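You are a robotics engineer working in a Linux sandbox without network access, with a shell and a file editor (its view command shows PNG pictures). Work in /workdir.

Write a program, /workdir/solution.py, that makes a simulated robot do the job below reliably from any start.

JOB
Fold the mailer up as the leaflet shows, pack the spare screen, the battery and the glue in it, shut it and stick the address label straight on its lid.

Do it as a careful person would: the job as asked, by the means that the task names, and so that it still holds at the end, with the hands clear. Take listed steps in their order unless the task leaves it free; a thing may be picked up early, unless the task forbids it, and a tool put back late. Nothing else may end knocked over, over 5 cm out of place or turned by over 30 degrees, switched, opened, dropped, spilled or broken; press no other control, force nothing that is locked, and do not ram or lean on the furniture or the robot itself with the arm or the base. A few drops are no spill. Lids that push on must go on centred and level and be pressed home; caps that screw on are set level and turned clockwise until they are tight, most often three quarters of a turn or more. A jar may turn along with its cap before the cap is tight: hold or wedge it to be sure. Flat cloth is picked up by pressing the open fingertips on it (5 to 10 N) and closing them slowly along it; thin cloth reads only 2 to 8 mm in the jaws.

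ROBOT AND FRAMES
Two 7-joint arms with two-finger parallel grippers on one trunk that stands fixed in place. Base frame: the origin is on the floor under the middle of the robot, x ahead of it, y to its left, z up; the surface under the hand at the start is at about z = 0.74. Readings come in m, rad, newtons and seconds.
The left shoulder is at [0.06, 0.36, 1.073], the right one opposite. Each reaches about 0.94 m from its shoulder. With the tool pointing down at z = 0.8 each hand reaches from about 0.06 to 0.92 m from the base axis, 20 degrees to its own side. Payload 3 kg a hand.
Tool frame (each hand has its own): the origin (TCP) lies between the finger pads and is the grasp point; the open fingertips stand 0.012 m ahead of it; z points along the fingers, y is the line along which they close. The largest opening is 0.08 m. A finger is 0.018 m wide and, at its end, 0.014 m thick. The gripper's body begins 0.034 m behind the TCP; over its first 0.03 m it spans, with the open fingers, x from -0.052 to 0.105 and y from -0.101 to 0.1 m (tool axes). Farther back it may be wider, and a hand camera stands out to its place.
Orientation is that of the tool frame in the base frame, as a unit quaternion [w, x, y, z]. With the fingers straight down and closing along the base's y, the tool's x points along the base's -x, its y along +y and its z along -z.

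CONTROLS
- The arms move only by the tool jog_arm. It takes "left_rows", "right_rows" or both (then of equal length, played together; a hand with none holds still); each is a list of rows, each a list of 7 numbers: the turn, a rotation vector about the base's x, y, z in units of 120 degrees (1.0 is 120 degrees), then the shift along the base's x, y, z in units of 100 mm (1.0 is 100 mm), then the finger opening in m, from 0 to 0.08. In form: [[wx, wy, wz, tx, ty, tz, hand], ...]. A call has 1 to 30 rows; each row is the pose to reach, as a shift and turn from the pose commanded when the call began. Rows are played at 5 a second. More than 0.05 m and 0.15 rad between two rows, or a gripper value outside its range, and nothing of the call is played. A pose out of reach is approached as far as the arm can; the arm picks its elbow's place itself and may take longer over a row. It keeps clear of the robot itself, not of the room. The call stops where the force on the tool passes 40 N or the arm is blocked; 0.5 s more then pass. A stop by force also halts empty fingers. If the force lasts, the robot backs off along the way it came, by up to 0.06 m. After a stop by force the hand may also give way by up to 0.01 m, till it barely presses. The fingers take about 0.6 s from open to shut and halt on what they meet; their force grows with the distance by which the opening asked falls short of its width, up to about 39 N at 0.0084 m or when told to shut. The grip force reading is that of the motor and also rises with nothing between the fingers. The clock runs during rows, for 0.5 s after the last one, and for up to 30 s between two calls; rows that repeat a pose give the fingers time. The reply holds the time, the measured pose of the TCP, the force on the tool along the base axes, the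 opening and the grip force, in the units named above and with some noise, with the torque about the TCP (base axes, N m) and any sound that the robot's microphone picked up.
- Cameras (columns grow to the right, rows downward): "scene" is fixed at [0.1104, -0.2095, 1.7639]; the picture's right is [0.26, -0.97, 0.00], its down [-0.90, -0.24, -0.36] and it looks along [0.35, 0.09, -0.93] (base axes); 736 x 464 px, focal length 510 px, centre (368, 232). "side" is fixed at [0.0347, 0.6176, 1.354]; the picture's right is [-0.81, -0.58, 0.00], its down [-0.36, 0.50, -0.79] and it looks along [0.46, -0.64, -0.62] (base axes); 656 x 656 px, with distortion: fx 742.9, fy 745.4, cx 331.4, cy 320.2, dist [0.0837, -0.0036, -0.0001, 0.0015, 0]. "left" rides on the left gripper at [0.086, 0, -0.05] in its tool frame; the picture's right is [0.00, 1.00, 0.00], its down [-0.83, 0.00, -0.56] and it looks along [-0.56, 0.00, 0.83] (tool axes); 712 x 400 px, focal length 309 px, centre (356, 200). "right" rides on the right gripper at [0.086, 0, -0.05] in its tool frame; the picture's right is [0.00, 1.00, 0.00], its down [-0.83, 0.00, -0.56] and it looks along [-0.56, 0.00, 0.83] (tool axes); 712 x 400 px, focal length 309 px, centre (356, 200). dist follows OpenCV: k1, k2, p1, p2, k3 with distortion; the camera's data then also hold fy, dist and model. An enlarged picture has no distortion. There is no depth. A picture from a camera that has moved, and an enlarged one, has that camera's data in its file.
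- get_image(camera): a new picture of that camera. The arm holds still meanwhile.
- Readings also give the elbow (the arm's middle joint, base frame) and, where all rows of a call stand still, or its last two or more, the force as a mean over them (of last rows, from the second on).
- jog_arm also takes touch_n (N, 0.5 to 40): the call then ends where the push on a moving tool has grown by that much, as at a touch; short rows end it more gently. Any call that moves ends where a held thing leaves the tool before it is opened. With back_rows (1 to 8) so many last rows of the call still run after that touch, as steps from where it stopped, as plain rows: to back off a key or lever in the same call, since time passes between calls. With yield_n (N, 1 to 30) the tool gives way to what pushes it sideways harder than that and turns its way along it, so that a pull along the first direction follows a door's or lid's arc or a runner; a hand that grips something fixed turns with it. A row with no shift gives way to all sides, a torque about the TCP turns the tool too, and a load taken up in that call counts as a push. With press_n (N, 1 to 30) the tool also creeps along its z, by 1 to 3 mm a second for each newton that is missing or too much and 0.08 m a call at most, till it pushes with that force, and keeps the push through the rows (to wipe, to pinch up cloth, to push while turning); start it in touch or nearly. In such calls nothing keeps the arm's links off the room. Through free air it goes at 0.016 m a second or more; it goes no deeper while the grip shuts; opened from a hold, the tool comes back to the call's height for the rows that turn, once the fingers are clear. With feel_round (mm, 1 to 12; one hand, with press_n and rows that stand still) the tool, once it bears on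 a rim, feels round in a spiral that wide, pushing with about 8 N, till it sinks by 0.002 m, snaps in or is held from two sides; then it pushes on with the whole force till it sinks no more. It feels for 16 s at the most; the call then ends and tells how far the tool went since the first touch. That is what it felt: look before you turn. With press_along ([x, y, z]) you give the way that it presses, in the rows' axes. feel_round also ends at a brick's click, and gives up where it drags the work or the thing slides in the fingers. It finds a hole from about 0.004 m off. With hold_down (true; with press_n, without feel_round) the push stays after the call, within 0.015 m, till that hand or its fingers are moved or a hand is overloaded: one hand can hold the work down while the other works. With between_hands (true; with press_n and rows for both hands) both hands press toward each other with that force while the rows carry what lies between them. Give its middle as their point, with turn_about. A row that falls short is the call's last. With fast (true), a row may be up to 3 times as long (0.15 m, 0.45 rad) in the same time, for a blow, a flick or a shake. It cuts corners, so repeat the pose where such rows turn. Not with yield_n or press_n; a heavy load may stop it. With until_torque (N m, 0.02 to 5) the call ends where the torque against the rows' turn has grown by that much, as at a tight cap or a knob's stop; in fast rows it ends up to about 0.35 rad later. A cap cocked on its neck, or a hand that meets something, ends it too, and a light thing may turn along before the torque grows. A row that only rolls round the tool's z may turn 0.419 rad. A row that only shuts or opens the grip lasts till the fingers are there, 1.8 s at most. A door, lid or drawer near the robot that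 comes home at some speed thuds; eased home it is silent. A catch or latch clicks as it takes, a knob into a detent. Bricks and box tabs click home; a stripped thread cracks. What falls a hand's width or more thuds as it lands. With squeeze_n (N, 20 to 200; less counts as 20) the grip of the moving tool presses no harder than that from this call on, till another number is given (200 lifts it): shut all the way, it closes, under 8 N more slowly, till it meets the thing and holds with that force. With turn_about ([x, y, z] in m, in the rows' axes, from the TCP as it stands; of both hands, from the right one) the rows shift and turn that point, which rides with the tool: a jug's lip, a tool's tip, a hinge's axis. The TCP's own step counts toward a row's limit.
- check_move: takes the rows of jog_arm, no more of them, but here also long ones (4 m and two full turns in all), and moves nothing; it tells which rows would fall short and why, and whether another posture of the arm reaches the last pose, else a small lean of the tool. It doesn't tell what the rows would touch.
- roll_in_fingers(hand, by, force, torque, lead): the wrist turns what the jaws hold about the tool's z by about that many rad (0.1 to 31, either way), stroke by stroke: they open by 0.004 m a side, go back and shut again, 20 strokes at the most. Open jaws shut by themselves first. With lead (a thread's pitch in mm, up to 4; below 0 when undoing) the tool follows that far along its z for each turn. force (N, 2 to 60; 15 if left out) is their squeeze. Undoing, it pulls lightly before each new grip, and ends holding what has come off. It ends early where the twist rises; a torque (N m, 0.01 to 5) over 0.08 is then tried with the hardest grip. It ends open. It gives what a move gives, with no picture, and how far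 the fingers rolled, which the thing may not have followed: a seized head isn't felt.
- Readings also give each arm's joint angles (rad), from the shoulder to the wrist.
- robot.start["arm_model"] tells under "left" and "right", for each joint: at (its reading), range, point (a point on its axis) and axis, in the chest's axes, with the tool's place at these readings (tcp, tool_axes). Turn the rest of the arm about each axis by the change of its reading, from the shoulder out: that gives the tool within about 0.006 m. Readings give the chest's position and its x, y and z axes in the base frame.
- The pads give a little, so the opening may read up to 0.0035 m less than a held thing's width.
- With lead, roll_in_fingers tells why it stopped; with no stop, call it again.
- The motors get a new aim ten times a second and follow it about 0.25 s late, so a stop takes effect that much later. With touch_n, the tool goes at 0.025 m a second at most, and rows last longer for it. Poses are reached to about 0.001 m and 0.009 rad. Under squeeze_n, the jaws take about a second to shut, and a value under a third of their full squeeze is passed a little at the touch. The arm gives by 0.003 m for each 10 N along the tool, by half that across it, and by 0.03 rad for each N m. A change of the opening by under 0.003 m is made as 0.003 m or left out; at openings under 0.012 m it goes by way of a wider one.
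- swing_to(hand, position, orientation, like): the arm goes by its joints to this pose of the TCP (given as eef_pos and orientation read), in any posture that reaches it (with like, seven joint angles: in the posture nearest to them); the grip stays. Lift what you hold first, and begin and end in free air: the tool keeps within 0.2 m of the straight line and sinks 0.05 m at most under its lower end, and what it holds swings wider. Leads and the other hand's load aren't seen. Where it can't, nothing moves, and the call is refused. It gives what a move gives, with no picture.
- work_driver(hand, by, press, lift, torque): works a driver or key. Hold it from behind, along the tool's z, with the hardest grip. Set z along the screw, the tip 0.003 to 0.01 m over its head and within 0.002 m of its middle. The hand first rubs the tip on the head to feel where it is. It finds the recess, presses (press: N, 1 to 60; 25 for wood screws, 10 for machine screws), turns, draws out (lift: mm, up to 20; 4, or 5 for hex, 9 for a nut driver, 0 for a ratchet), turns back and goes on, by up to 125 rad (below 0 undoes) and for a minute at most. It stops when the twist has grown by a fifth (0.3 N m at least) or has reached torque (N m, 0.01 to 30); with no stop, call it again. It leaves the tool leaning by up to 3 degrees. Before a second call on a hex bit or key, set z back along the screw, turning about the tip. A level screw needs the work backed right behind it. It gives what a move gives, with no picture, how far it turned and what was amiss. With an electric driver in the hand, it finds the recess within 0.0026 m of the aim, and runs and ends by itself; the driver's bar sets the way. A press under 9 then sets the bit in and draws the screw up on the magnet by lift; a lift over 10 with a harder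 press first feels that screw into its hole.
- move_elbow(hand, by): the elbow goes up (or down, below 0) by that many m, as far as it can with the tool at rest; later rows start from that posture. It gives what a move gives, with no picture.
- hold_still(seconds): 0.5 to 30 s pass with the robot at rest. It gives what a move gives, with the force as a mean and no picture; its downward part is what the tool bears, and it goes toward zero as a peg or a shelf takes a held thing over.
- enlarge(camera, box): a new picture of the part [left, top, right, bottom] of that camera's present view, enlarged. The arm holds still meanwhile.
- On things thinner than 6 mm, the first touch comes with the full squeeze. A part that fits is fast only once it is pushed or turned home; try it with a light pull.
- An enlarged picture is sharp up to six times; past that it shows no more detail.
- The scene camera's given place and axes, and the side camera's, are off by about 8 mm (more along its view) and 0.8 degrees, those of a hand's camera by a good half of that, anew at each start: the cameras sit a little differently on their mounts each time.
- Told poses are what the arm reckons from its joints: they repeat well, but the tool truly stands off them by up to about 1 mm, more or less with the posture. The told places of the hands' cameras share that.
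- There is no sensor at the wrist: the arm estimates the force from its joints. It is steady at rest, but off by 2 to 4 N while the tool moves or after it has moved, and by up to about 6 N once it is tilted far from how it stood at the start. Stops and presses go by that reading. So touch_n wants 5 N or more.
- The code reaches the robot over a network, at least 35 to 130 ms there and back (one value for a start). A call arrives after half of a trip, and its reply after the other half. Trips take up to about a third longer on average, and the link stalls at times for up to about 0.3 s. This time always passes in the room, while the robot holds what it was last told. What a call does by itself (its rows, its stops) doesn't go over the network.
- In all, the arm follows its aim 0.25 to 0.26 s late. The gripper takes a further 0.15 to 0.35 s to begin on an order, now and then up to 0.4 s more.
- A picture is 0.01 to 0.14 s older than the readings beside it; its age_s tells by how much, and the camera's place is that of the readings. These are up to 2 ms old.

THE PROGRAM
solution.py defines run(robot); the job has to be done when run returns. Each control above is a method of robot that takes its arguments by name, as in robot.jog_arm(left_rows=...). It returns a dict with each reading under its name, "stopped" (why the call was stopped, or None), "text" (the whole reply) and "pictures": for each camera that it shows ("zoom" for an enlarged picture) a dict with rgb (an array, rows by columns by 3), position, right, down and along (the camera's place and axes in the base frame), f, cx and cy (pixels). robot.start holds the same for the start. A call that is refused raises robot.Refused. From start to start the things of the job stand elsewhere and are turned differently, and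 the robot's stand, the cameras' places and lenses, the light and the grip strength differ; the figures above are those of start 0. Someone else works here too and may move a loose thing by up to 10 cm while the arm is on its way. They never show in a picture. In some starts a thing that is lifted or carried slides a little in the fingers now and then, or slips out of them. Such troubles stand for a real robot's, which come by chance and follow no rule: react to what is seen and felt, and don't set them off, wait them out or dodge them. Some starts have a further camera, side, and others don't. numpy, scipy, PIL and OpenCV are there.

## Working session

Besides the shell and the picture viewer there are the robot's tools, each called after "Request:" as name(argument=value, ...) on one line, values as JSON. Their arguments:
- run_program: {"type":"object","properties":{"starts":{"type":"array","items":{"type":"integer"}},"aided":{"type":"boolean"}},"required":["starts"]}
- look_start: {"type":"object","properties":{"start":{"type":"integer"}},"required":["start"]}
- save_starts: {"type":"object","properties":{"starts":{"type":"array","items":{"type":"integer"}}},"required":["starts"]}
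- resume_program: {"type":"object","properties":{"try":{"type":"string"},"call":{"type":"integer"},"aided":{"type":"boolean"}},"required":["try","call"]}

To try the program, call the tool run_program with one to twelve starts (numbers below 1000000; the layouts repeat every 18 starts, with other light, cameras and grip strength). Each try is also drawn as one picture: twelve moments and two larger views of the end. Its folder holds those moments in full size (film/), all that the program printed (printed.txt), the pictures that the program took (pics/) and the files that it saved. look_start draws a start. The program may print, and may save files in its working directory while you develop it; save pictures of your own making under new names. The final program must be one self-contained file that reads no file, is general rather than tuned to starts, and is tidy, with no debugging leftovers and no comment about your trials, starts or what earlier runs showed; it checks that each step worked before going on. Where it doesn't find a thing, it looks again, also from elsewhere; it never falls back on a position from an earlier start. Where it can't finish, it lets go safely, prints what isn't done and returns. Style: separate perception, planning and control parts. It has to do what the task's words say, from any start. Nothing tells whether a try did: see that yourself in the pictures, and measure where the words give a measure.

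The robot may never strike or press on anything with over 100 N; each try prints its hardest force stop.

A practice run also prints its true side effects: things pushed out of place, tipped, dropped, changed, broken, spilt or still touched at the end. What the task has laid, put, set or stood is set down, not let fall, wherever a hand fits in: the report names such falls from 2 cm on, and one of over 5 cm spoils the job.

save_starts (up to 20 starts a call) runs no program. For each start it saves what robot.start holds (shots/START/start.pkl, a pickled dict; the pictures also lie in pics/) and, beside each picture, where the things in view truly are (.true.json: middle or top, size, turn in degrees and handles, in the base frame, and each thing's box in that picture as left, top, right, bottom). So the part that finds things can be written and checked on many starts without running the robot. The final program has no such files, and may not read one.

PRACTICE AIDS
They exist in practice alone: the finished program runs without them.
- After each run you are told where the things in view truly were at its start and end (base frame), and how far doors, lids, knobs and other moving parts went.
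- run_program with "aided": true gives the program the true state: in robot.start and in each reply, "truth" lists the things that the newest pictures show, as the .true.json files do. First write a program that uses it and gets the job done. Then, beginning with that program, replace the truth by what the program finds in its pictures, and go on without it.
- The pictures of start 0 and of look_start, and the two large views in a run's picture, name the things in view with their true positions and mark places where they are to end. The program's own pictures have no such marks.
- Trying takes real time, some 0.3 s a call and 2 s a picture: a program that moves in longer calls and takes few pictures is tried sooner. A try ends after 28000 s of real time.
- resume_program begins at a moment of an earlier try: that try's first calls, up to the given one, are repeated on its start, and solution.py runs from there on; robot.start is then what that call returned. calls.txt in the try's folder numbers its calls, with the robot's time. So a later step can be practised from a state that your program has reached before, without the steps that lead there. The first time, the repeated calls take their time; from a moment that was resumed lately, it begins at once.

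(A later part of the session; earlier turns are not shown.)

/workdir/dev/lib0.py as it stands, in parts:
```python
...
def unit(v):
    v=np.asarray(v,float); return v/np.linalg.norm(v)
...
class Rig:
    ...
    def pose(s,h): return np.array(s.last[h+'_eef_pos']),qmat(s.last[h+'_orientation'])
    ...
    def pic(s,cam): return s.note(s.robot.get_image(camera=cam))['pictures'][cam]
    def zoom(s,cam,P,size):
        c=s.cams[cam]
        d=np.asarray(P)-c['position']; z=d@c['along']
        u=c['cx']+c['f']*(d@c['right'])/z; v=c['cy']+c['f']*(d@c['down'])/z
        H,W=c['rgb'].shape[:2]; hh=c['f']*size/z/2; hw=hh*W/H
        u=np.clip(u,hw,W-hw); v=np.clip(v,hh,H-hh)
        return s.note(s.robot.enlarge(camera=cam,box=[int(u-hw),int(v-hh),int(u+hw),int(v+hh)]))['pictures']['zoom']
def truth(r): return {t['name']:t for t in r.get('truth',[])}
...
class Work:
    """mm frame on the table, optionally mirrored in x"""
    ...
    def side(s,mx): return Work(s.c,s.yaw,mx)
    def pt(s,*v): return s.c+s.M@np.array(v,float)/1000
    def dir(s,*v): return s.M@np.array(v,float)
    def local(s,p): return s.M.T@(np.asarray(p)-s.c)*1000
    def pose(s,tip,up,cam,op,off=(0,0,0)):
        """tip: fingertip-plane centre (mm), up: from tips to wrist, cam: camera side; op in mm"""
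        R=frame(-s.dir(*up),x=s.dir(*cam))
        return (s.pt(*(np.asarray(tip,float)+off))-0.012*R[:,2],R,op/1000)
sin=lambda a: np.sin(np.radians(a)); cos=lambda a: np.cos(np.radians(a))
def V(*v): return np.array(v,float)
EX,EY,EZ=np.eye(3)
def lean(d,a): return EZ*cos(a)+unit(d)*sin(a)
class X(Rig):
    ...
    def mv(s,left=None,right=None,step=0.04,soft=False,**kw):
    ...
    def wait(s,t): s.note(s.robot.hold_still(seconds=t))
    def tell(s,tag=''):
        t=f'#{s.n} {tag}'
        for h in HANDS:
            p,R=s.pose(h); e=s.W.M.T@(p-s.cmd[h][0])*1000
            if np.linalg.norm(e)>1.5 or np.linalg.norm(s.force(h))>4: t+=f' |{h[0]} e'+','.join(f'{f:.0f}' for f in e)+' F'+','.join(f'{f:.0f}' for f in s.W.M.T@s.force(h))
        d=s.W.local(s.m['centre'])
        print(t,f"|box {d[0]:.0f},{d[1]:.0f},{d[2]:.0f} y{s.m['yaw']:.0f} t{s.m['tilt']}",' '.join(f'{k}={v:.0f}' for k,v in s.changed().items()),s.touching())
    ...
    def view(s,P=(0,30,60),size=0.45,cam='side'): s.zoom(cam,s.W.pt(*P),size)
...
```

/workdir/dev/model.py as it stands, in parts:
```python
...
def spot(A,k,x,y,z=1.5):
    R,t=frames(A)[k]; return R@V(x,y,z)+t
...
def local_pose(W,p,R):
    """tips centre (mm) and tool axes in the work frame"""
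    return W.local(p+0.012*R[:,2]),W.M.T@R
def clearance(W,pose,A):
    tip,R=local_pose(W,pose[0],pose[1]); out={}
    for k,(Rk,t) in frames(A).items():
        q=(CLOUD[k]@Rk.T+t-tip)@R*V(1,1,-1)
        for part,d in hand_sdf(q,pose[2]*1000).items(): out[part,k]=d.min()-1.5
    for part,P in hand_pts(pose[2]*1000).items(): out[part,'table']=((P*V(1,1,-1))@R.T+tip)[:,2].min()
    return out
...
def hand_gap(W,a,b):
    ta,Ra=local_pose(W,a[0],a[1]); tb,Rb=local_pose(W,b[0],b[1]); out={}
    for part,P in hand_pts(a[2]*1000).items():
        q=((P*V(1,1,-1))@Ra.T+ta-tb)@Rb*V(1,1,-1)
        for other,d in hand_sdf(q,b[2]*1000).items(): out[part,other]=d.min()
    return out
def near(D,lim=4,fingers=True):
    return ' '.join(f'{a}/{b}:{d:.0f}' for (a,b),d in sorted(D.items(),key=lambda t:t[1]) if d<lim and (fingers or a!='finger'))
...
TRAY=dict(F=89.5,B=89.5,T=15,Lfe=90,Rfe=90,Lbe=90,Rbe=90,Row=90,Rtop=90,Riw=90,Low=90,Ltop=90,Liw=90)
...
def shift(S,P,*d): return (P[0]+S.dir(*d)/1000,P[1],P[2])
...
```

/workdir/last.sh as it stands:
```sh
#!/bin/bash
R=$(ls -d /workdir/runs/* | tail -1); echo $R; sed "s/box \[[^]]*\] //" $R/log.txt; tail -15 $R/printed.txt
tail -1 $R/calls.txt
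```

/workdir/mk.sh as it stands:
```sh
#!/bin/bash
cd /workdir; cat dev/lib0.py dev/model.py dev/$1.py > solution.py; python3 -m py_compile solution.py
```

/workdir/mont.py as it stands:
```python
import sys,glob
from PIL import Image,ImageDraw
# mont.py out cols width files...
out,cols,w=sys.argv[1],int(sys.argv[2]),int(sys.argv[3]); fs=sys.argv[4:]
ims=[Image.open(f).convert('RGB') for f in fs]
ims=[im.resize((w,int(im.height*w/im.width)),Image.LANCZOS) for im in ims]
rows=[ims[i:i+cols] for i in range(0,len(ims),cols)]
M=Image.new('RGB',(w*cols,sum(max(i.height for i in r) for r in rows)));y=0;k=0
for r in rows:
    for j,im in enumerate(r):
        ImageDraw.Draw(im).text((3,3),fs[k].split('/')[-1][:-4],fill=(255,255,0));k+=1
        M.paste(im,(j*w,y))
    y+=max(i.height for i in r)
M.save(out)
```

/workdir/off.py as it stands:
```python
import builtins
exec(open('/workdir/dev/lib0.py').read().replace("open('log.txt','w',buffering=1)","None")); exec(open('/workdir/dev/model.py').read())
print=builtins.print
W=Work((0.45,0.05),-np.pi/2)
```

View /tmp/m.png

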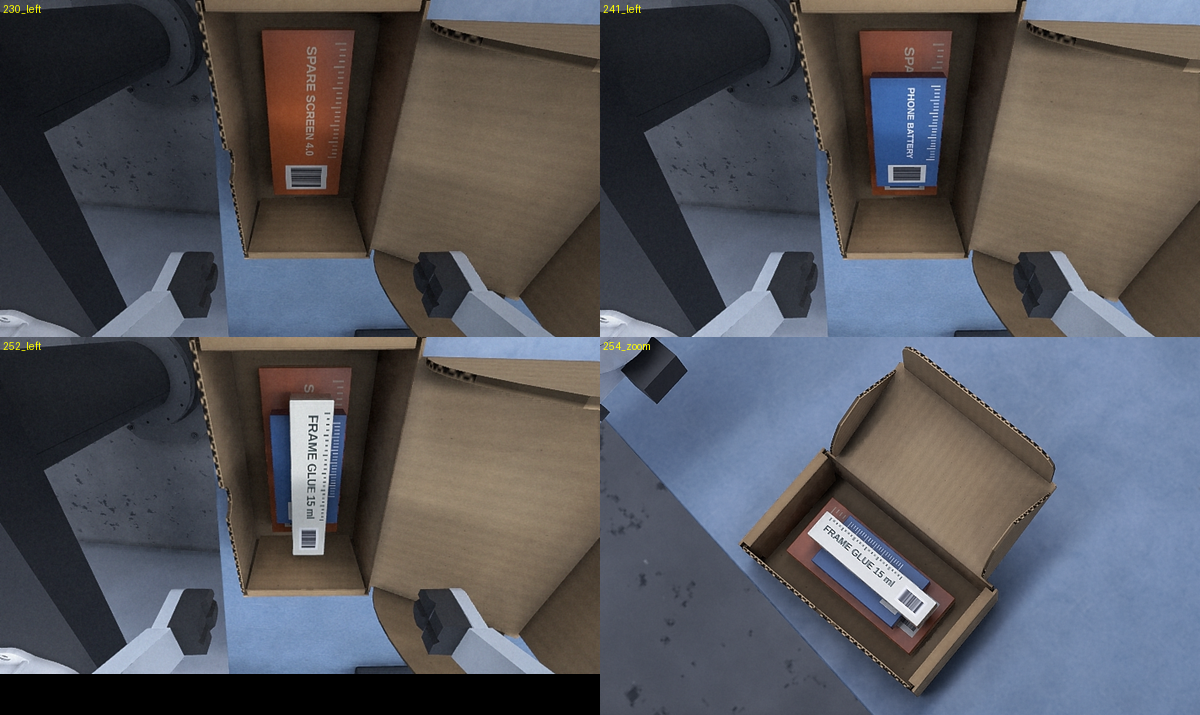

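```bash
cd /workdir; cat >> dev/model.py <<'E'
def rim_hold(S,d,a=42): return S.pose(V(90,0,68)-lean(EX,a)*d,lean(EX,a),EX,60)
def shut_pose(W,lam,tau,op=50,r0=43,x=-5,back=0):
    A={'B':90,'LID':lam,'T':tau}
    if lam+tau<90: p=spot(A,'T',x,208.5+r0,-back)+V(0,13.3,0)
    else: p=spot(A,'T',x,208.5+r0-13.3,-back)
    return W.pose(p+V(0,op/2,0),EZ,-EX,op)
E
cat > /tmp/t.py <<'E'
exec(open('/workdir/off.py').read())
L,R=W.side(-1),W.side(1)
for lam,tau in ((-63,61),(-45,80),(-20,90),(0,95),(25,105),(45,115),(53,118),(60,115),(66,110)):
    A={**TRAY,'LID':lam,'T':tau,'Lwing':92,'Rwing':92}; P=shut_pose(W,lam,tau)
    print(lam,local_pose(W,P[0],P[1])[0].round(),spot(A,'T',0,267.5).round(),near(clearance(W,P,A),8),'|',near(clearance(W,rim_hold(R,0),A),8),'|',near(hand_gap(W,P,rim_hold(R,0)),25))
E
python3 /tmp/t.py
cat > dev/w10.py <<'E'
def main(robot):
    g=X(robot,14); W=g.W; L,R=W.side(-1),W.side(1); g.A.update({**TRAY,'LID':-63,'T':61,'Lwing':93,'Rwing':92})
    g.mv(right=[rim_hold(R,-70),rim_hold(R,-10)]); g.mv(right=[rim_hold(R,4)],step=0.003); g.tell('hold')
    P=shut_pose(W,-63,61,back=20)
    g.mv(left=[shift(W,P,-150,0,50),shift(W,P,0,0,50),P]); g.tell('behind')
    lam=(-63,-45,-20,0,25,45,53,60); tau=(61,80,90,95,105,115,118,115)
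    for a,b in zip(lam,lam[1:]):
        g.mv(left=[shut_pose(W,l,np.interp(l,lam,tau)) for l in np.linspace(a,b,5)[1:]],step=0.012); g.view((0,20,80),0.3); g.tell((b,np.interp(b,lam,tau)))
    for y,z in ((-15,85),(-18,76),(-20,70),(-20,66)):
        g.mv(left=[W.pose((-5,y,z),EZ,-EX,50)],step=0.006); g.tell(z)
    g.wait(15); g.tell('held')
    g.mv(left=[W.pose((-5,-20,120),EZ,-EX,50)],right=[rim_hold(R,-70)]); g.tell('released')
    g.mv(left=[W.pose((-250,-20,220),EZ,-EX,50)]); g.wait(10); g.view((0,0,50),0.25,'scene'); g.tell('end')
E
./mk.sh w10
```

```text
-63 [ -5. 174. 152.] [  0. 137. 168.] finger/T:-7 | finger/Rtop:1 finger/Row:1 finger/Rfe:4 finger/Rbe:4 finger/Riw:6 finger/B:6 finger/F:6 | 
-45 [ -5. 131. 169.] [  0.  84. 181.] finger/T:-1 | finger/Rtop:1 finger/Row:1 finger/Rfe:4 finger/Rbe:4 finger/Riw:6 finger/B:6 finger/F:6 finger/Rwing:7 | 
-20 [ -5.  80. 171.] [  0.  27. 176.] finger/T:-1 | finger/Rtop:1 finger/Row:1 finger/Rfe:4 finger/Rbe:4 finger/Rwing:5 finger/Riw:6 finger/B:6 finger/F:6 | 
0 [ -5.  44. 160.] [  0.  -8. 156.] finger/T:-0 | finger/Rtop:1 finger/Row:1 finger/Rfe:4 finger/Rbe:4 finger/Rwing:5 finger/Riw:6 finger/B:6 finger/F:6 finger/LID:6 | 
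25 [ -5.  10. 134.] [  0. -35. 115.] finger/T:1 | finger/Rtop:1 finger/Row:1 finger/Rfe:4 finger/Rbe:4 finger/LID:4 finger/Rwing:5 finger/Riw:6 finger/B:6 finger/F:6 box/LID:6 box/Rwing:8 | 
45 [ -5.  -4. 106.] [  0. -37.  79.] finger/T:1 finger/LID:5 | finger/Rtop:1 finger/Row:1 finger/LID:3 finger/Rfe:4 finger/Rbe:4 finger/Rwing:5 finger/Riw:6 finger/B:6 finger/F:6 | 
53 [-5. -8. 94.] [  0. -35.  66.] finger/T:1 finger/LID:1 | finger/Rtop:1 finger/Row:1 finger/LID:3 finger/Rfe:4 finger/Rbe:4 finger/Rwing:5 finger/Riw:6 finger/B:6 finger/F:6 | 
60 [ -5. -12.  84.] [  0. -38.  56.] finger/LID:-4 finger/T:1 | finger/Rtop:1 finger/Row:1 finger/LID:3 finger/Rfe:4 finger/Rbe:4 finger/Rwing:5 finger/Riw:6 finger/B:6 finger/F:6 | 
66 [ -5. -16.  75.] [  0. -41.  47.] finger/LID:-8 finger/T:1 | finger/Rtop:1 finger/Row:1 finger/LID:3 finger/Rfe:4 finger/Rbe:4 finger/Rwing:5 finger/Riw:6 finger/B:6 finger/F:6 | 
```

Request:
resume_program(try="088_start14", call=198, aided=true)

```text
start 14: the program ran to its end; ended at 586 s after 27 calls; force stops 0; side effects: none; picture: runs/089_start14/film.png
truly, at the start (base frame, m): mailer middle [0.449, 0.106, 0.741], turned -86.0 degrees; spare screen middle [0.583, 0.398, 0.748], turned -55.0 degrees; mailer inside top [0.453, 0.106, 0.743], turned -86.0 degrees; battery middle [0.48, 0.523, 0.748], turned -6.0 degrees; glue middle [0.7, 0.265, 0.749], turned -145.0 degrees; address label middle [0.588, -0.326, 0.815], turned -82.0 degrees; mailer left inner wall middle [0.435, 0.297, 0.741], turned to -0.0 degrees (shut 90.0, open 0.0); label feeder middle [0.628, -0.32, 0.777], turned -82.0 degrees; mailer right lid wing middle [0.616, 0.017, 0.741], turned to 0.0 degrees (shut 90.0, open 0.0);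 mailer left wall top middle [0.437, 0.262, 0.741], turned to -0.0 degrees (shut 90.0, open 0.0); mailer right back ear middle [0.536, 0.005, 0.741], turned to 0.0 degrees (shut 90.0, open 0.0); mailer left outer wall middle [0.44, 0.226, 0.741], turned to -0.0 degrees (shut 90.0, open 0.0); mailer right inner wall middle [0.463, -0.086, 0.741], turned to -0.0 degrees (shut 90.0, open 0.0); mailer left back ear middle [0.521, 0.217, 0.741], turned to 0.0 degrees (shut 90.0, open 0.0); mailer right wall top middle [0.46, -0.051, 0.741], turned to -0.0 degrees (shut 90.0, open 0.0); mailer right outer wall middle [0.457, -0.015, 0.741], turned to -0.0 degrees (shut 90.0, open 0.0)
truly, at the end (base frame, m): mailer middle [0.447, 0.078, 0.741], turned -84.0 degrees; spare screen middle [0.447, 0.08, 0.751], turned -84.0 degrees; glue middle [0.449, 0.077, 0.784], turned -85.0 degrees; address label middle [0.588, -0.326, 0.815], turned -82.0 degrees; mailer right wall top middle [0.456, -0.007, 0.807], turned to 83.3 degrees (shut 90.0, open 0.0); mailer right outer wall middle [0.456, -0.01, 0.774], turned to 89.6 degrees (shut 90.0, open 0.0); mailer right lid wing middle [0.457, 0.002, 0.781], turned to 92.0 degrees (shut 90.0, open 0.0); mailer right inner wall middle [0.455, -0.003, 0.776], turned to 96.0 degrees (shut 90.0, open 0.0); mailer right front ear middle [0.428, -0.01, 0.773], turned to 89.4 degrees (shut 90.0, open 0.0); mailer lid middle [0.447, 0.078, 0.804], turned to 91.3 degrees (shut 90.0, open 0.0); mailer tuck flap middle [0.401, 0.073, 0.773], turned to 88.3 degrees (shut 90.0, open 0.0); mailer back wall middle [0.495, 0.083, 0.774], turned to 91.2 degrees (shut 90.0, open 0.0); mailer front wall middle [0.398, 0.073, 0.774], turned to 89.2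 degrees (shut 90.0, open 0.0); mailer left wall top middle [0.439, 0.163, 0.807], turned to 84.4 degrees (shut 90.0, open 0.0); mailer left lid wing middle [0.442, 0.153, 0.781], turned to 93.2 degrees (shut 90.0, open 0.0); mailer left inner wall middle [0.439, 0.159, 0.776], turned to 94.9 degrees (shut 90.0, open 0.0)
truly, parts that move: mailer left inner wall turns from 90 (shut) to 0 (open) degrees: -0 at the start, -0 to 94.9 on the way, 94.9 at the end; mailer right lid wing turns from 90 (shut) to 0 (open) degrees: 0 at the start, 0 to 92.1 on the way, 92 at the end; mailer left wall top turns from 90 (shut) to 0 (open) degrees: -0 at the start, -0 to 85.7 on the way, 84.4 at the end; mailer right back ear turns from 90 (shut) to 0 (open) degrees: 0 at the start, 0 to 0 on the way, 0 at the end; mailer left outer wall turns from 90 (shut) to 0 (open) degrees: -0 at the start, -0 to 89.6 on the way, 89.6 at the end; mailer right inner wall turns from 90 (shut) to 0 (open) degrees: -0 at the start, -0 to 96 on the way, 96 at the end; mailer left back ear turns from 90 (shut) to 0 (open) degrees: 0 at the start, 0 to 89.4 on the way, 89.4 at the end; mailer right wall top turns from 90 (shut) to 0 (open) degrees: -0 at the start, -0 to 83.8 on the way, 83.3 at the end
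```

```bash
cd /workdir; ./last.sh | cut -c1-450; python3 mont.py /tmp/m.png 4 380 runs/089*/pics/*.png
```

```text
/workdir/runs/089_start14
#3 hold |r e1,0,2 F4,-1,8 |box 0,0,1 y-83 t0 Ltop=86 Lwing=93 Low=90 Liw=90 Lbe=90 Lfe=90 Rtop=84 Row=90 Rwing=92 LID=-63 F=89 B=89 T=61 Rfe=90 Rbe=90 Riw=96 [r Row:-1 Rtop:-1 Rfe:2]
#4 behind |l e2,0,-0 F-1,-1,2 |r e1,0,2 F2,-2,8 |box -1,0,1 y-83 t0  [r Row:-0 Rtop:-0]
#6 (-45, np.float64(80.0)) |r e1,0,2 F1,-1,8 |box -1,0,1 y-83 t0 LID=-45 T=82 [r Row:-0 Rtop:-0]
#8 (-20, np.float64(90.0)) |r e1,1,2 F1,-1,6 |box -1,0,1 y-83 t0 LID=-21 T=90 [l T:1] [r Row:-0 Rtop:-0]
#10 (0, np.float64(95.0)) |l e0,0,1 F-3,0,4 |r e1,1,2 F1,-1,7 |box -1,0,1 y-83 t0 LID=-0 T=94 [l T:0] [r Row:-0 Rtop:-0]
#12 (25, np.float64(105.0)) |r e1,0,2 F1,-1,7 |box -1,0,1 y-83 t0 LID=26 T=104 [l T:-0] [r Row:-0 Rtop:-0]
#14 (45, np.float64(115.0)) |l e-0,-0,0 F-2,-4,4 |r e1,1,2 F1,-1,5 |box -2,3,1 y-84 t0 LID=46 T=107 [l T:-0] [r Row:-1 Rtop:-1]
#16 (53, np.float64(118.0)) |l e-0,0,2 F-3,-4,7 |r e1,1,2 F1,-1,5 |box -2,4,1 y-84 t0 LID=53 [l T:-0 LID:1] [r Rtop:-0 Row:-0]
#18 (60, np.float64(115.0)) |l e0,1,2 F-5,-4,10 |r e1,1,1 F1,-1,5 |box -2,4,1 y-84 t0 LID=66 T=104 [l T:-1 LID:0] [r Row:-0 Rtop:-0]
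#19 85 |l e0,2,1 F-3,0,6 |r e1,1,1 F1,-2,5 |box -2,4,1 y-84 t0  [l T:0 LID:1] [r Row:-0 Rtop:-0]
#20 76 |l e0,1,1 F-4,-1,5 |r e1,1,1 F1,-2,5 |box -2,4,1 y-84 t0 LID=77 B=91 T=101 [l T:-0 LID:0] [r Rtop:-0 Row:-0]
#21 70 |l e0,1,1 F-3,1,4 |r e1,1,1 F1,-2,5 |box -2,4,1 y-84 t0 LID=85 T=94 [l LID:-0 T:-0] [r Rtop:-0 Row:-0]
#22 66 |l e0,1,1 F-6,1,5 |r e1,1,1 F1,-2,5 |box -2,4,1 y-84 t0 LID=91 T=89 [l F:-0 LID:0] [r Rtop:-0 Row:-0]
#23 held |l e0,1,1 F-6,1,4 |r e1,1,1 F1,-2,5 |box -2,4,1 y-84 t0  [l F:-0 LID:0] [r Row:-0 Rtop:-0]
#24 released |box -2,4,1 y-84 t0  
#27 end |box -2,4,1 y-84 t0  
225 586.0 s enlarge
```

View /tmp/m.png

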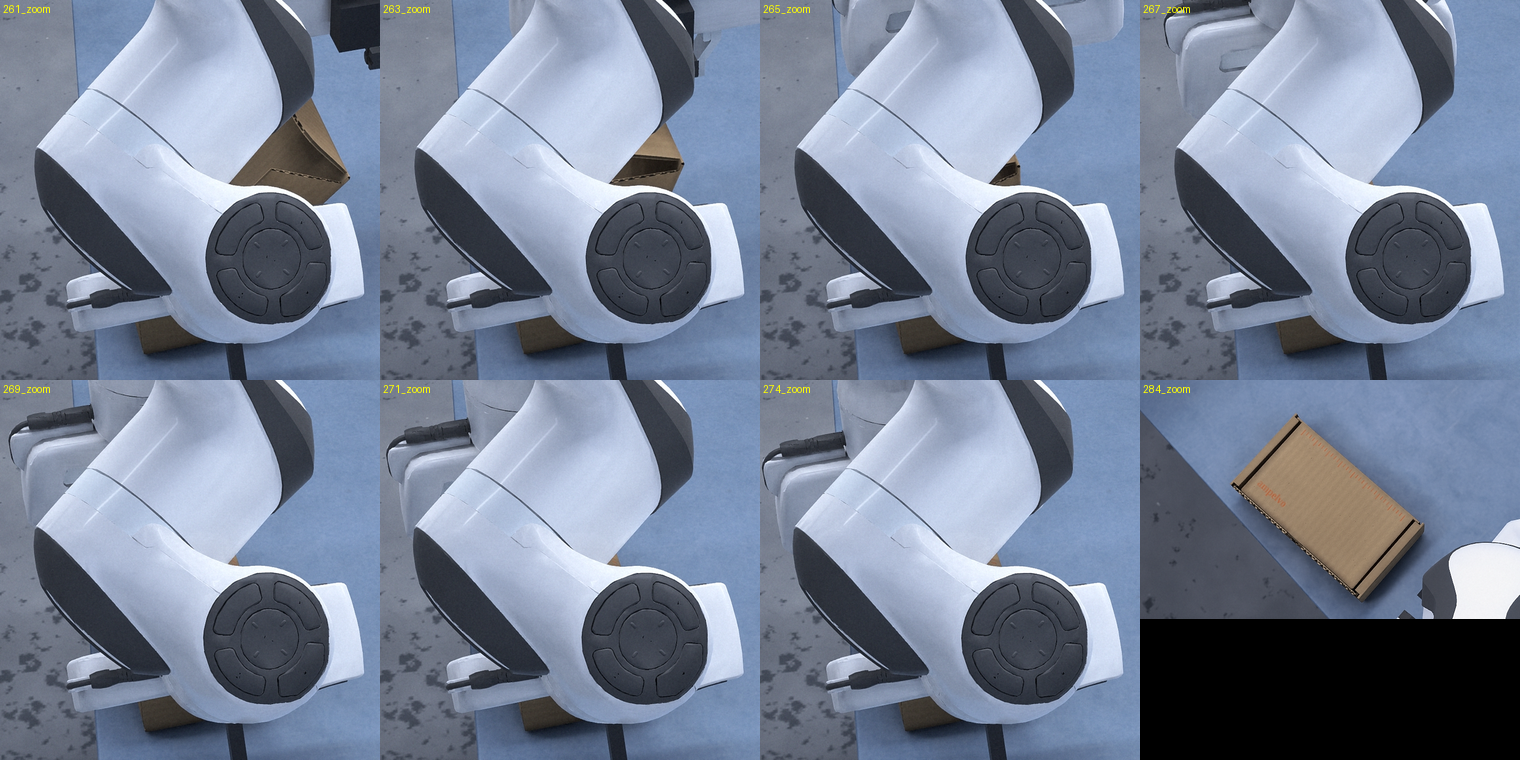

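```bash
cd /workdir; cat > dev/w11.py <<'E'
def look(P,d,dist,camdir,op=0.08):
    """pose whose hand camera looks along d at P from dist"""
    d=unit(d); r=unit(np.cross(d,camdir)); dn=np.cross(d,r)
    C=np.c_[[0,1,0],[-0.83,0,-0.56],[-0.56,0,0.83]]; C=C/np.linalg.norm(C,axis=0)
    R=np.c_[r,dn,d]@C.T
    return (np.asarray(P)-d*dist-R@V(0.086,0,-0.05),R,op)
def main(robot):
    g=X(robot,14); W=g.W; L,R=W.side(-1),W.side(1)
    F=Work((0.588,-0.326),np.radians(-82)); P=F.pt(0,-20,72)
    g.mv(right=[g.up('right',100)])
    for d,dist,c in ((F.dir(0,0.5,-1),0.2,F.dir(0,1,0)),(F.dir(0,1,-0.55),0.2,EZ),(F.dir(-1,0.3,-0.35),0.22,EZ)):
        p=look(P,d,dist,c); print(F.local(p[0]),p[1])
    for tip,up,cam in (((0,-10,150),EZ,-EY),((0,-110,90),lean(-EY,20),-EY),((100,-40,70),lean(EX,30),EX)):
        g.mv(right=[F.pose(V(*tip)+[0,0,70],up,cam,80),F.pose(tip,up,cam,80)]); c=g.pic('right'); g.cams['right']=c; g.zoom('right',P,0.11)
        print([t for t in g.reply['truth'] if 'label' in t['name']])
        g.mv(right=[F.pose(V(*tip)+[0,0,70],up,cam,80)])
E
./mk.sh w11
```

```text
(no output)
```

Request:
resume_program(try="089_start14", call=225, aided=true)

```text
start 14: the program ran to its end; ended at 604 s after 14 calls; force stops 0; side effects: none; picture: runs/090_start14/film.png
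truly, at the start (base frame, m): mailer middle [0.449, 0.106, 0.741], turned -86.0 degrees; spare screen middle [0.583, 0.398, 0.748], turned -55.0 degrees; mailer inside top [0.453, 0.106, 0.743], turned -86.0 degrees; battery middle [0.48, 0.523, 0.748], turned -6.0 degrees; glue middle [0.7, 0.265, 0.749], turned -145.0 degrees; address label middle [0.588, -0.326, 0.815], turned -82.0 degrees; mailer left inner wall middle [0.435, 0.297, 0.741], turned to -0.0 degrees (shut 90.0, open 0.0); label feeder middle [0.628, -0.32, 0.777], turned -82.0 degrees; mailer right lid wing middle [0.616, 0.017, 0.741], turned to 0.0 degrees (shut 90.0, open 0.0); mailer left wall top middle [0.437, 0.262, 0.741], turned to -0.0 degrees (shut 90.0, open 0.0); mailer right back ear middle [0.536, 0.005, 0.741], turned to 0.0 degrees (shut 90.0, open 0.0); mailer left outer wall middle [0.44, 0.226, 0.741], turned to -0.0 degrees (shut 90.0, open 0.0); mailer right inner wall middle [0.463, -0.086, 0.741], turned to -0.0 degrees (shut 90.0, open 0.0); mailer left back ear middle [0.521, 0.217, 0.741], turned to 0.0 degrees (shut 90.0, open 0.0); mailer right wall top middle [0.46, -0.051, 0.741], turned to -0.0 degrees (shut 90.0, open 0.0); mailer right outer wall middle [0.457, -0.015, 0.741], turned to -0.0 degrees (shut 90.0, open 0.0)
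truly, at the end (base frame, m): mailer middle [0.447, 0.078, 0.741], turned -84.0 degrees; spare screen middle [0.447, 0.08, 0.751], turned -84.0 degrees; battery middle [0.448, 0.08, 0.767], turned -84.0 degrees; glue middle [0.449, 0.077, 0.784], turned -85.0 degrees; address label middle [0.588, -0.326, 0.815], turned -82.0 degrees; label feeder middle [0.628, -0.32, 0.777], turned -82.0 degrees; mailer left wall top middle [0.439, 0.163, 0.807], turned to 84.4 degrees (shut 90.0, open 0.0); mailer left outer wall middle [0.438, 0.166, 0.774], turned to 89.6 degrees (shut 90.0, open 0.0); mailer left front ear middle [0.411, 0.16, 0.773], turned to 89.4 degrees (shut 90.0, open 0.0); mailer left inner wall middle [0.439, 0.159, 0.776], turned to 94.9 degrees (shut 90.0, open 0.0); mailer left lid wing middle [0.442, 0.153, 0.781], turned to 93.2 degrees (shut 90.0, open 0.0); mailer lid middle [0.447, 0.078, 0.804], turned to 91.3 degrees (shut 90.0, open 0.0); mailer front wall middle [0.398, 0.073, 0.774], turned to 89.2 degrees (shut 90.0, open 0.0); mailer tuck flap middle [0.401, 0.073, 0.773], turned to 88.3 degrees (shut 90.0, open 0.0); mailer back wall middle [0.495, 0.083, 0.774], turned to 91.2 degrees (shut 90.0, open 0.0); mailer right wall top middle [0.456, -0.007, 0.807], turned to 83.3 degrees (shut 90.0, open 0.0)
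truly, parts that move: mailer left inner wall turns from 90 (shut) to 0 (open) degrees: -0 at the start, -0 to 94.9 on the way, 94.9 at the end; mailer right lid wing turns from 90 (shut) to 0 (open) degrees: 0 at the start, 0 to 92.1 on the way, 92 at the end; mailer left wall top turns from 90 (shut) to 0 (open) degrees: -0 at the start, -0 to 85.5 on the way, 84.4 at the end; mailer right back ear turns from 90 (shut) to 0 (open) degrees: 0 at the start, 0 to 90 on the way, 89.4 at the end; mailer left outer wall turns from 90 (shut) to 0 (open) degrees: -0 at the start, -0 to 89.6 on the way, 89.6 at the end; mailer right inner wall turns from 90 (shut) to 0 (open) degrees: -0 at the start, -0 to 96 on the way, 96 at the end; mailer left back ear turns from 90 (shut) to 0 (open) degrees: 0 at the start, 0 to 0 on the way, 0 at the end; mailer right wall top turns from 90 (shut) to 0 (open) degrees: -0 at the start, -0 to 83.6 on the way, 83.3 at the end
```

```bash
cd /workdir; ./last.sh | cut -c1-650 | tail -8; python3 mont.py /tmp/m.png 2 712 runs/090*/pics/*.png
```

```text
 [ 0.9959  0.      0.0906]]
[131.6608 -59.4982  72.3856] [[-0.0404  0.9885  0.1458]
 [-0.2637 -0.1512  0.9527]
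 [ 0.9638  0.      0.2668]]
[{'name': 'address label', 'centre': [0.588, -0.326, 0.815], 'size': [0.06, 0.085, 0.0], 'yaw': -82.0, 'tilt': 0, 'foot_top_z': [0.814, 0.816]}, {'name': 'label feeder', 'centre': [0.628, -0.32, 0.777], 'size': [0.12, 0.118, 0.075], 'yaw': -82.0, 'tilt': 0, 'foot_top_z': [0.74, 0.815]}]
[{'name': 'address label', 'centre': [0.588, -0.326, 0.815], 'size': [0.06, 0.085, 0.0], 'yaw': -82.0, 'tilt': 0, 'foot_top_z': [0.814, 0.816]}, {'name': 'label feeder', 'centre': [0.628, -0.32, 0.777], 'size': [0.12, 0.118, 0.075], 'yaw': -82.0, 'tilt': 0, 'foot_top_z': [0.74, 0.815]}]
[{'name': 'address label', 'centre': [0.588, -0.326, 0.815], 'size': [0.06, 0.085, 0.0], 'yaw': -82.0, 'tilt': 0, 'foot_top_z': [0.814, 0.816]}, {'name': 'label feeder', 'centre': [0.628, -0.32, 0.777], 'size': [0.12, 0.118, 0.075], 'yaw': -82.0, 'tilt': 0, 'foot_top_z': [0.74, 0.815]}]
239 603.6 s jog_arm
```

View /tmp/m.png

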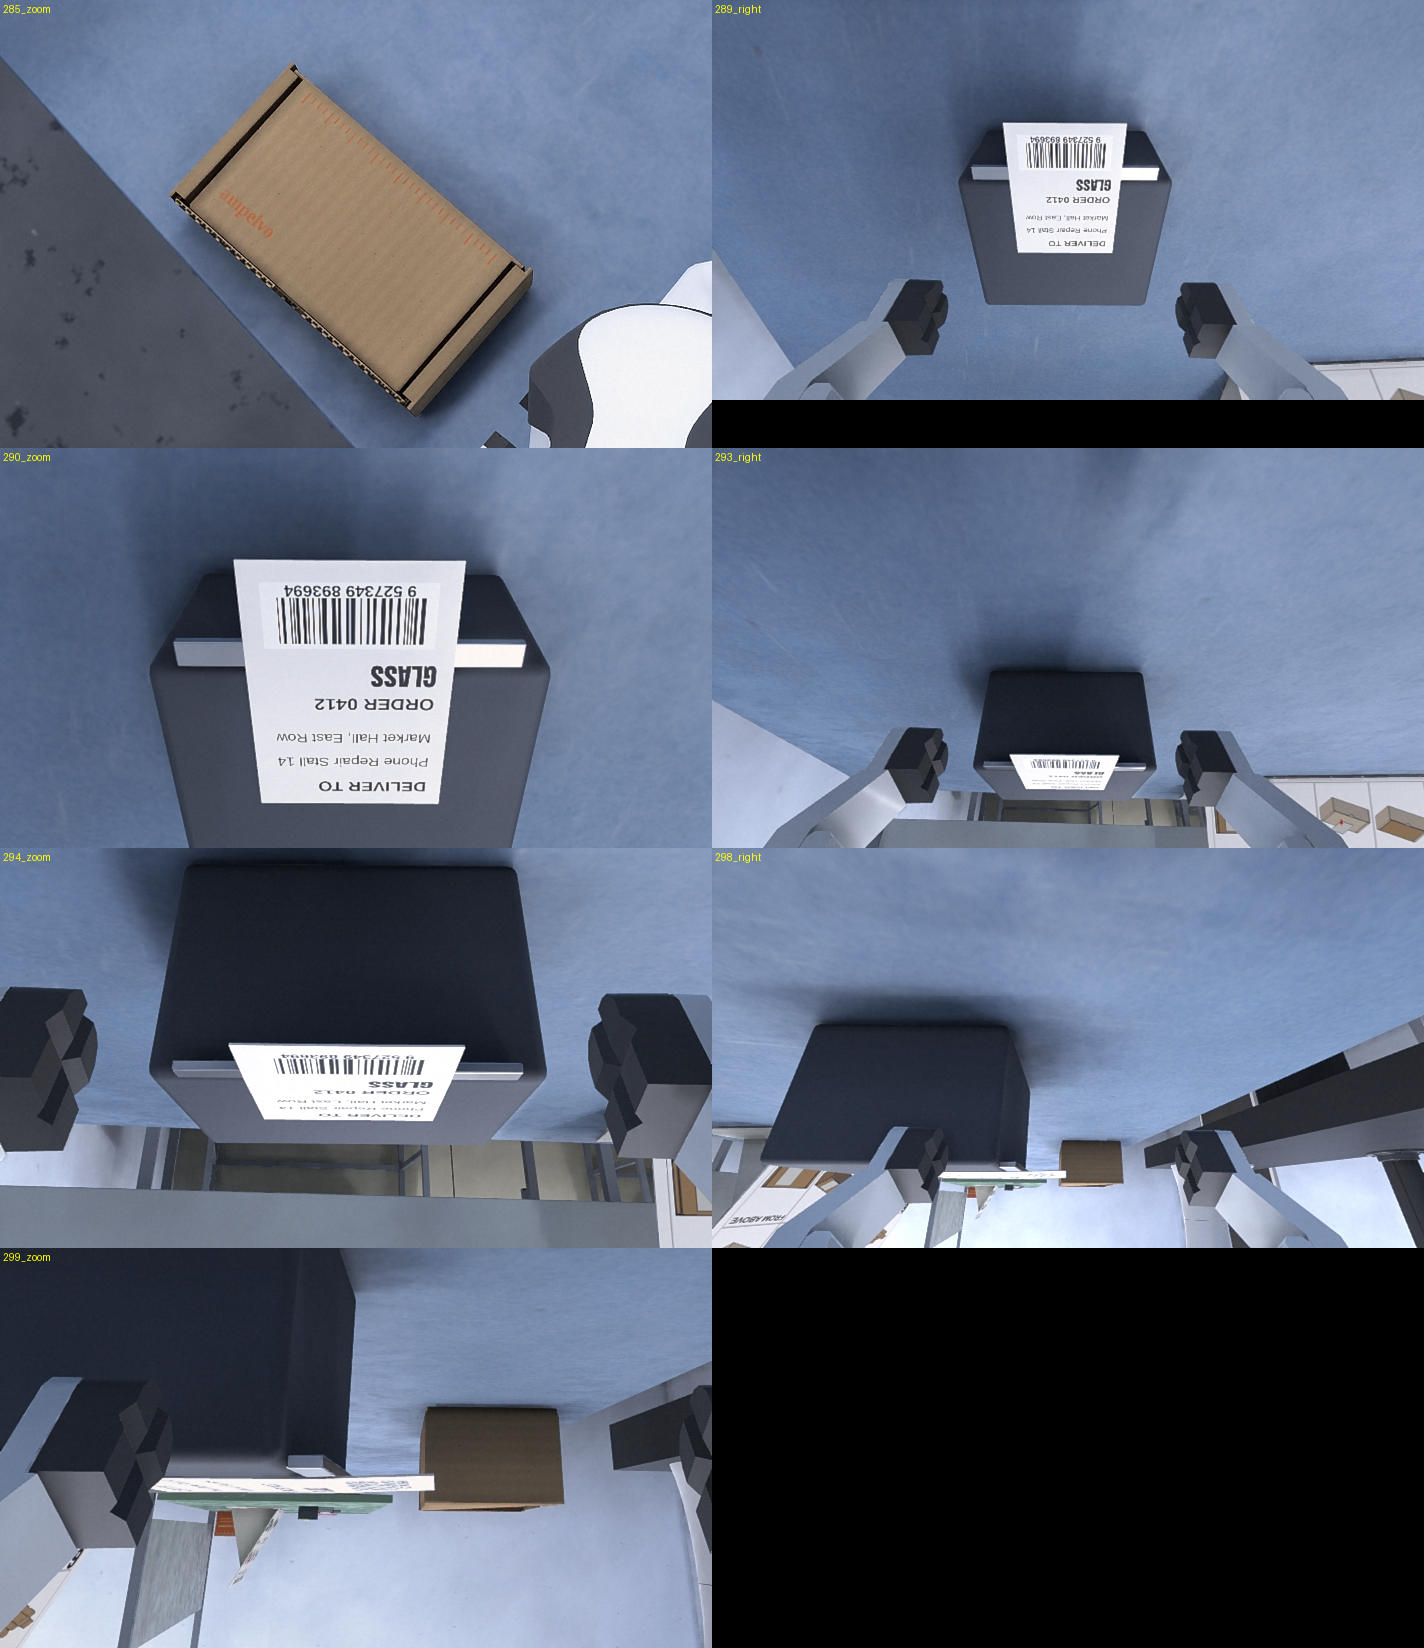

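```bash
cd /workdir; python3 - <<'E'
import json,glob
for s in range(18):
    T={}
    for f in glob.glob(f'shots/{s}/pics/*.true.json'):
        d=json.load(open(f)); d=d if isinstance(d,list) else d.get('things',d)
        for t in d: T[t['name']]=t
    print(s,*[f"{n[:5]} {T[n]['centre'][0]:.2f},{T[n]['centre'][1]:.2f},{T[n]['yaw']:.0f}" if n in T else n[:5]+' -' for n in ('mailer','address label','spare screen','battery','glue')],sep=' | ')
E
cat > dev/w12.py <<'E'
def lab(F,y,z,phi,op,x=0,cam=EX): return F.pose((x,y,z),V(0,-cos(phi),sin(phi)),cam,op)
def main(robot):
    g=X(robot,14); W=g.W; L,R=W.side(-1),W.side(1)
    F=Work((0.588,-0.326),np.radians(-82)); phi=35
    def lt(tag):
        g.zoom('side',g.pose('right')[0]+[0.03,0,-0.01],0.2); t=truth(g.reply).get('address label')
        g.tell((tag,g.last['right_opening'],t and (F.local(t['centre']).round(),t['yaw'],t['tilt'],t['size'],t['foot_top_z'])))
    g.mv(right=[g.up('right',100),lab(F,-80,150,phi,24),lab(F,-60,80,phi,24),lab(F,-31,75,phi,24)]); lt('at'); g.pic('right')
    g.mv(right=[lab(F,-31,75,phi,0)]); g.wait(0.5); lt('pinch'); g.pic('right')
    g.mv(right=[lab(F,-30,85,phi,0),lab(F,-26,100,phi,0)],step=0.005); lt('peel')
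    g.mv(right=[lab(F,-18,120,phi,0),lab(F,-15,140,phi,0)],step=0.005); lt('peel')
    g.mv(right=[lab(F,-25,170,phi,0)],step=0.01); lt('off'); g.pic('right')
E
./mk.sh w12
```

```text
0 | maile 0.38,-0.26,-79 | addre 0.56,-0.47,-72 | spare 0.62,0.08,152 | batte 0.37,0.31,-76 | glue 0.51,0.23,-170
1 | maile 0.48,-0.07,-106 | addre 0.51,-0.50,-70 | spare 0.69,0.12,41 | batte 0.48,0.24,47 | glue 0.77,0.23,178
2 | maile 0.55,-0.09,-106 | addre 0.55,-0.40,-57 | spare 0.49,0.27,-91 | batte 0.76,0.15,168 | glue 0.66,0.39,37
3 | maile 0.69,-0.04,130 | addre 0.53,-0.47,-95 | spare 0.48,0.18,38 | batte 0.71,0.17,-41 | glue 0.55,0.33,-89
4 | maile 0.56,-0.06,-9 | addre 0.51,-0.44,-61 | spare 0.46,0.24,136 | batte 0.59,0.33,67 | glue 0.67,0.21,-19
5 | maile 0.67,-0.11,68 | addre 0.58,-0.39,-112 | spare 0.40,0.18,-177 | batte 0.57,0.22,61 | glue 0.72,0.25,98
6 | maile 0.53,-0.11,-126 | addre 0.66,-0.43,-108 | spare 0.49,0.12,-160 | batte 0.58,0.30,9 | glue 0.66,0.20,57
7 | maile 0.46,-0.20,-74 | addre 0.63,-0.40,-88 | spare 0.68,0.21,54 | batte 0.45,0.30,-163 | glue 0.65,0.07,-172
8 | maile 0.47,-0.15,-29 | addre 0.40,-0.45,-104 | spare 0.28,0.20,94 | batte 0.42,0.21,31 | glue 0.53,0.20,-110
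9 | maile 0.47,-0.01,127 | addre 0.61,-0.38,-84 | spare 0.60,0.17,-12 | batte 0.47,0.32,137 | glue 0.65,0.37,-92
10 | maile 0.46,0.00,-151 | addre 0.39,-0.34,-65 | spare 0.39,0.25,-26 | batte 0.45,0.44,153 | glue 0.69,0.27,-177
11 | maile 0.53,0.07,-117 | addre 0.61,-0.40,-68 | spare 0.48,0.38,-152 | batte 0.75,0.37,-127 | glue 0.65,0.40,-78
12 | maile 0.47,-0.10,-114 | addre 0.61,-0.41,-86 | spare 0.43,0.20,148 | batte 0.43,0.33,138 | glue 0.60,0.20,23
13 | maile 0.50,0.03,63 | addre 0.51,-0.36,-72 | spare 0.42,0.28,-41 | batte 0.62,0.42,-108 | glue 0.69,0.25,-63
14 | maile 0.45,0.11,-86 | addre 0.59,-0.33,-82 | spare 0.58,0.40,-55 | batte 0.48,0.52,-6 | glue 0.70,0.27,-145
15 | maile 0.61,0.01,71 | addre 0.59,-0.32,-112 | spare 0.55,0.54,-43 | batte 0.78,0.21,-11 | glue 0.70,0.40,-160
16 | maile 0.45,-0.08,-98 | addre 0.51,-0.40,-121 | spare 0.58,0.30,4 | batte 0.45,0.33,143 | glue 0.72,0.07,79
17 | maile 0.61,-0.02,143 | addre 0.72,-0.40,-76 | spare 0.54,0.24,-32 | batte 0.49,0.34,-179 | glue 0.69,0.16,12
```

Request:
resume_program(try="089_start14", call=224, aided=true)

```text
start 14: the program ran to its end; ended at 603 s after 15 calls; force stops 0; side effects: order label is still touched; picture: runs/091_start14/film.png
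truly, at the start (base frame, m): mailer middle [0.449, 0.106, 0.741], turned -86.0 degrees; spare screen middle [0.583, 0.398, 0.748], turned -55.0 degrees; mailer inside top [0.453, 0.106, 0.743], turned -86.0 degrees; battery middle [0.48, 0.523, 0.748], turned -6.0 degrees; glue middle [0.7, 0.265, 0.749], turned -145.0 degrees; address label middle [0.588, -0.326, 0.815], turned -82.0 degrees; mailer left inner wall middle [0.435, 0.297, 0.741], turned to -0.0 degrees (shut 90.0, open 0.0); label feeder middle [0.628, -0.32, 0.777], turned -82.0 degrees; mailer right lid wing middle [0.616, 0.017, 0.741], turned to 0.0 degrees (shut 90.0, open 0.0); mailer left wall top middle [0.437, 0.262, 0.741], turned to -0.0 degrees (shut 90.0, open 0.0); mailer right back ear middle [0.536, 0.005, 0.741], turned to 0.0 degrees (shut 90.0, open 0.0); mailer left outer wall middle [0.44, 0.226, 0.741], turned to -0.0 degrees (shut 90.0, open 0.0); mailer right inner wall middle [0.463, -0.086, 0.741], turned to -0.0 degrees (shut 90.0, open 0.0); mailer left back ear middle [0.521, 0.217, 0.741], turned to 0.0 degrees (shut 90.0, open 0.0); mailer right wall top middle [0.46, -0.051, 0.741], turned to -0.0 degrees (shut 90.0, open 0.0); mailer right outer wall middle [0.457, -0.015, 0.741], turned to -0.0 degrees (shut 90.0, open 0.0)
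truly, at the end (base frame, m): mailer middle [0.447, 0.078, 0.741], turned -84.0 degrees; spare screen middle [0.447, 0.08, 0.751], turned -84.0 degrees; battery middle [0.448, 0.08, 0.767], turned -84.0 degrees; glue middle [0.449, 0.077, 0.784], turned -85.0 degrees; address label middle [0.587, -0.326, 0.888], turned -81.0 degrees; label feeder middle [0.628, -0.321, 0.777], turned -81.0 degrees; mailer left wall top middle [0.439, 0.163, 0.807], turned to 84.4 degrees (shut 90.0, open 0.0); mailer left front ear middle [0.411, 0.16, 0.773], turned to 89.4 degrees (shut 90.0, open 0.0); mailer left inner wall middle [0.439, 0.159, 0.776], turned to 94.9 degrees (shut 90.0, open 0.0); mailer left lid wing middle [0.442, 0.153, 0.781], turned to 93.2 degrees (shut 90.0, open 0.0); mailer lid middle [0.447, 0.078, 0.804], turned to 91.3 degrees (shut 90.0, open 0.0); mailer front wall middle [0.398, 0.073, 0.774], turned to 89.2 degrees (shut 90.0, open 0.0); mailer tuck flap middle [0.401, 0.073, 0.773], turned to 88.3 degrees (shut 90.0, open 0.0); mailer back wall middle [0.495, 0.083, 0.774], turned to 91.2 degrees (shut 90.0, open 0.0); mailer right wall top middle [0.456, -0.007, 0.807], turned to 83.3 degrees (shut 90.0, open 0.0); mailer right outer wall middle [0.456, -0.01, 0.774], turned to 89.6 degrees (shut 90.0, open 0.0)
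truly, parts that move: mailer left inner wall turns from 90 (shut) to 0 (open) degrees: -0 at the start, -0 to 94.9 on the way, 94.9 at the end; mailer right lid wing turns from 90 (shut) to 0 (open) degrees: 0 at the start, 0 to 92.1 on the way, 92 at the end; mailer left wall top turns from 90 (shut) to 0 (open) degrees: -0 at the start, -0 to 85.5 on the way, 84.4 at the end; mailer right back ear turns from 90 (shut) to 0 (open) degrees: 0 at the start, 0 to 90 on the way, 89.4 at the end; mailer left outer wall turns from 90 (shut) to 0 (open) degrees: -0 at the start, -0 to -0 on the way, -0 at the end; mailer right inner wall turns from 90 (shut) to 0 (open) degrees: -0 at the start, -0 to 96 on the way, 96 at the end; mailer left back ear turns from 90 (shut) to 0 (open) degrees: 0 at the start, 0 to 0 on the way, 0 at the end; mailer right wall top turns from 90 (shut) to 0 (open) degrees: -0 at the start, -0 to 83.6 on the way, 83.3 at the end
```

```bash
cd /workdir; ./last.sh | cut -c1-350 | tail -12; python3 mont.py /tmp/m.png 4 400 runs/091*/pics/*.png
```

```text
/workdir/runs/091_start14
#3 ('at', 0.0243, (array([ 0.,  0., 75.]), -82.0, 0, [0.06, 0.085, 0.0], [0.814, 0.816])) |box 0,0,1 y-84 t0 Rtop=83 Row=90 Rwing=92 Riw=96 Rfe=89 Rbe=89 LID=91 T=88 B=91 F=89 Ltop=84 Lfe=89 Liw=95 Lwing=93 
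#7 ('pinch', 0.0015, (array([ 1.,  1., 81.]), -82.0, 0, [0.06, 0.085, 0.0], [0.815, 0.826])) |r e2,-1,6 F-0,-3,17 |box 0,0,1 y-84 t0  
#10 ('peel', 0.0004, (array([-0.,  5., 90.]), -81.0, 19, [0.06, 0.085, 0.0], [0.815, 0.846])) |box 0,0,1 y-84 t0  
#12 ('peel', 0.0004, (array([ -1.,   9., 119.]), -81.0, 41, [0.06, 0.085, 0.0], [0.831, 0.886])) |box 0,0,1 y-84 t0  
#14 ('off', 0.0004, (array([ -0.,  -1., 148.]), -81.0, 41, [0.06, 0.085, 0.0], [0.861, 0.916])) |box 0,0,1 y-84 t0  
239 602.6 s get_image
```

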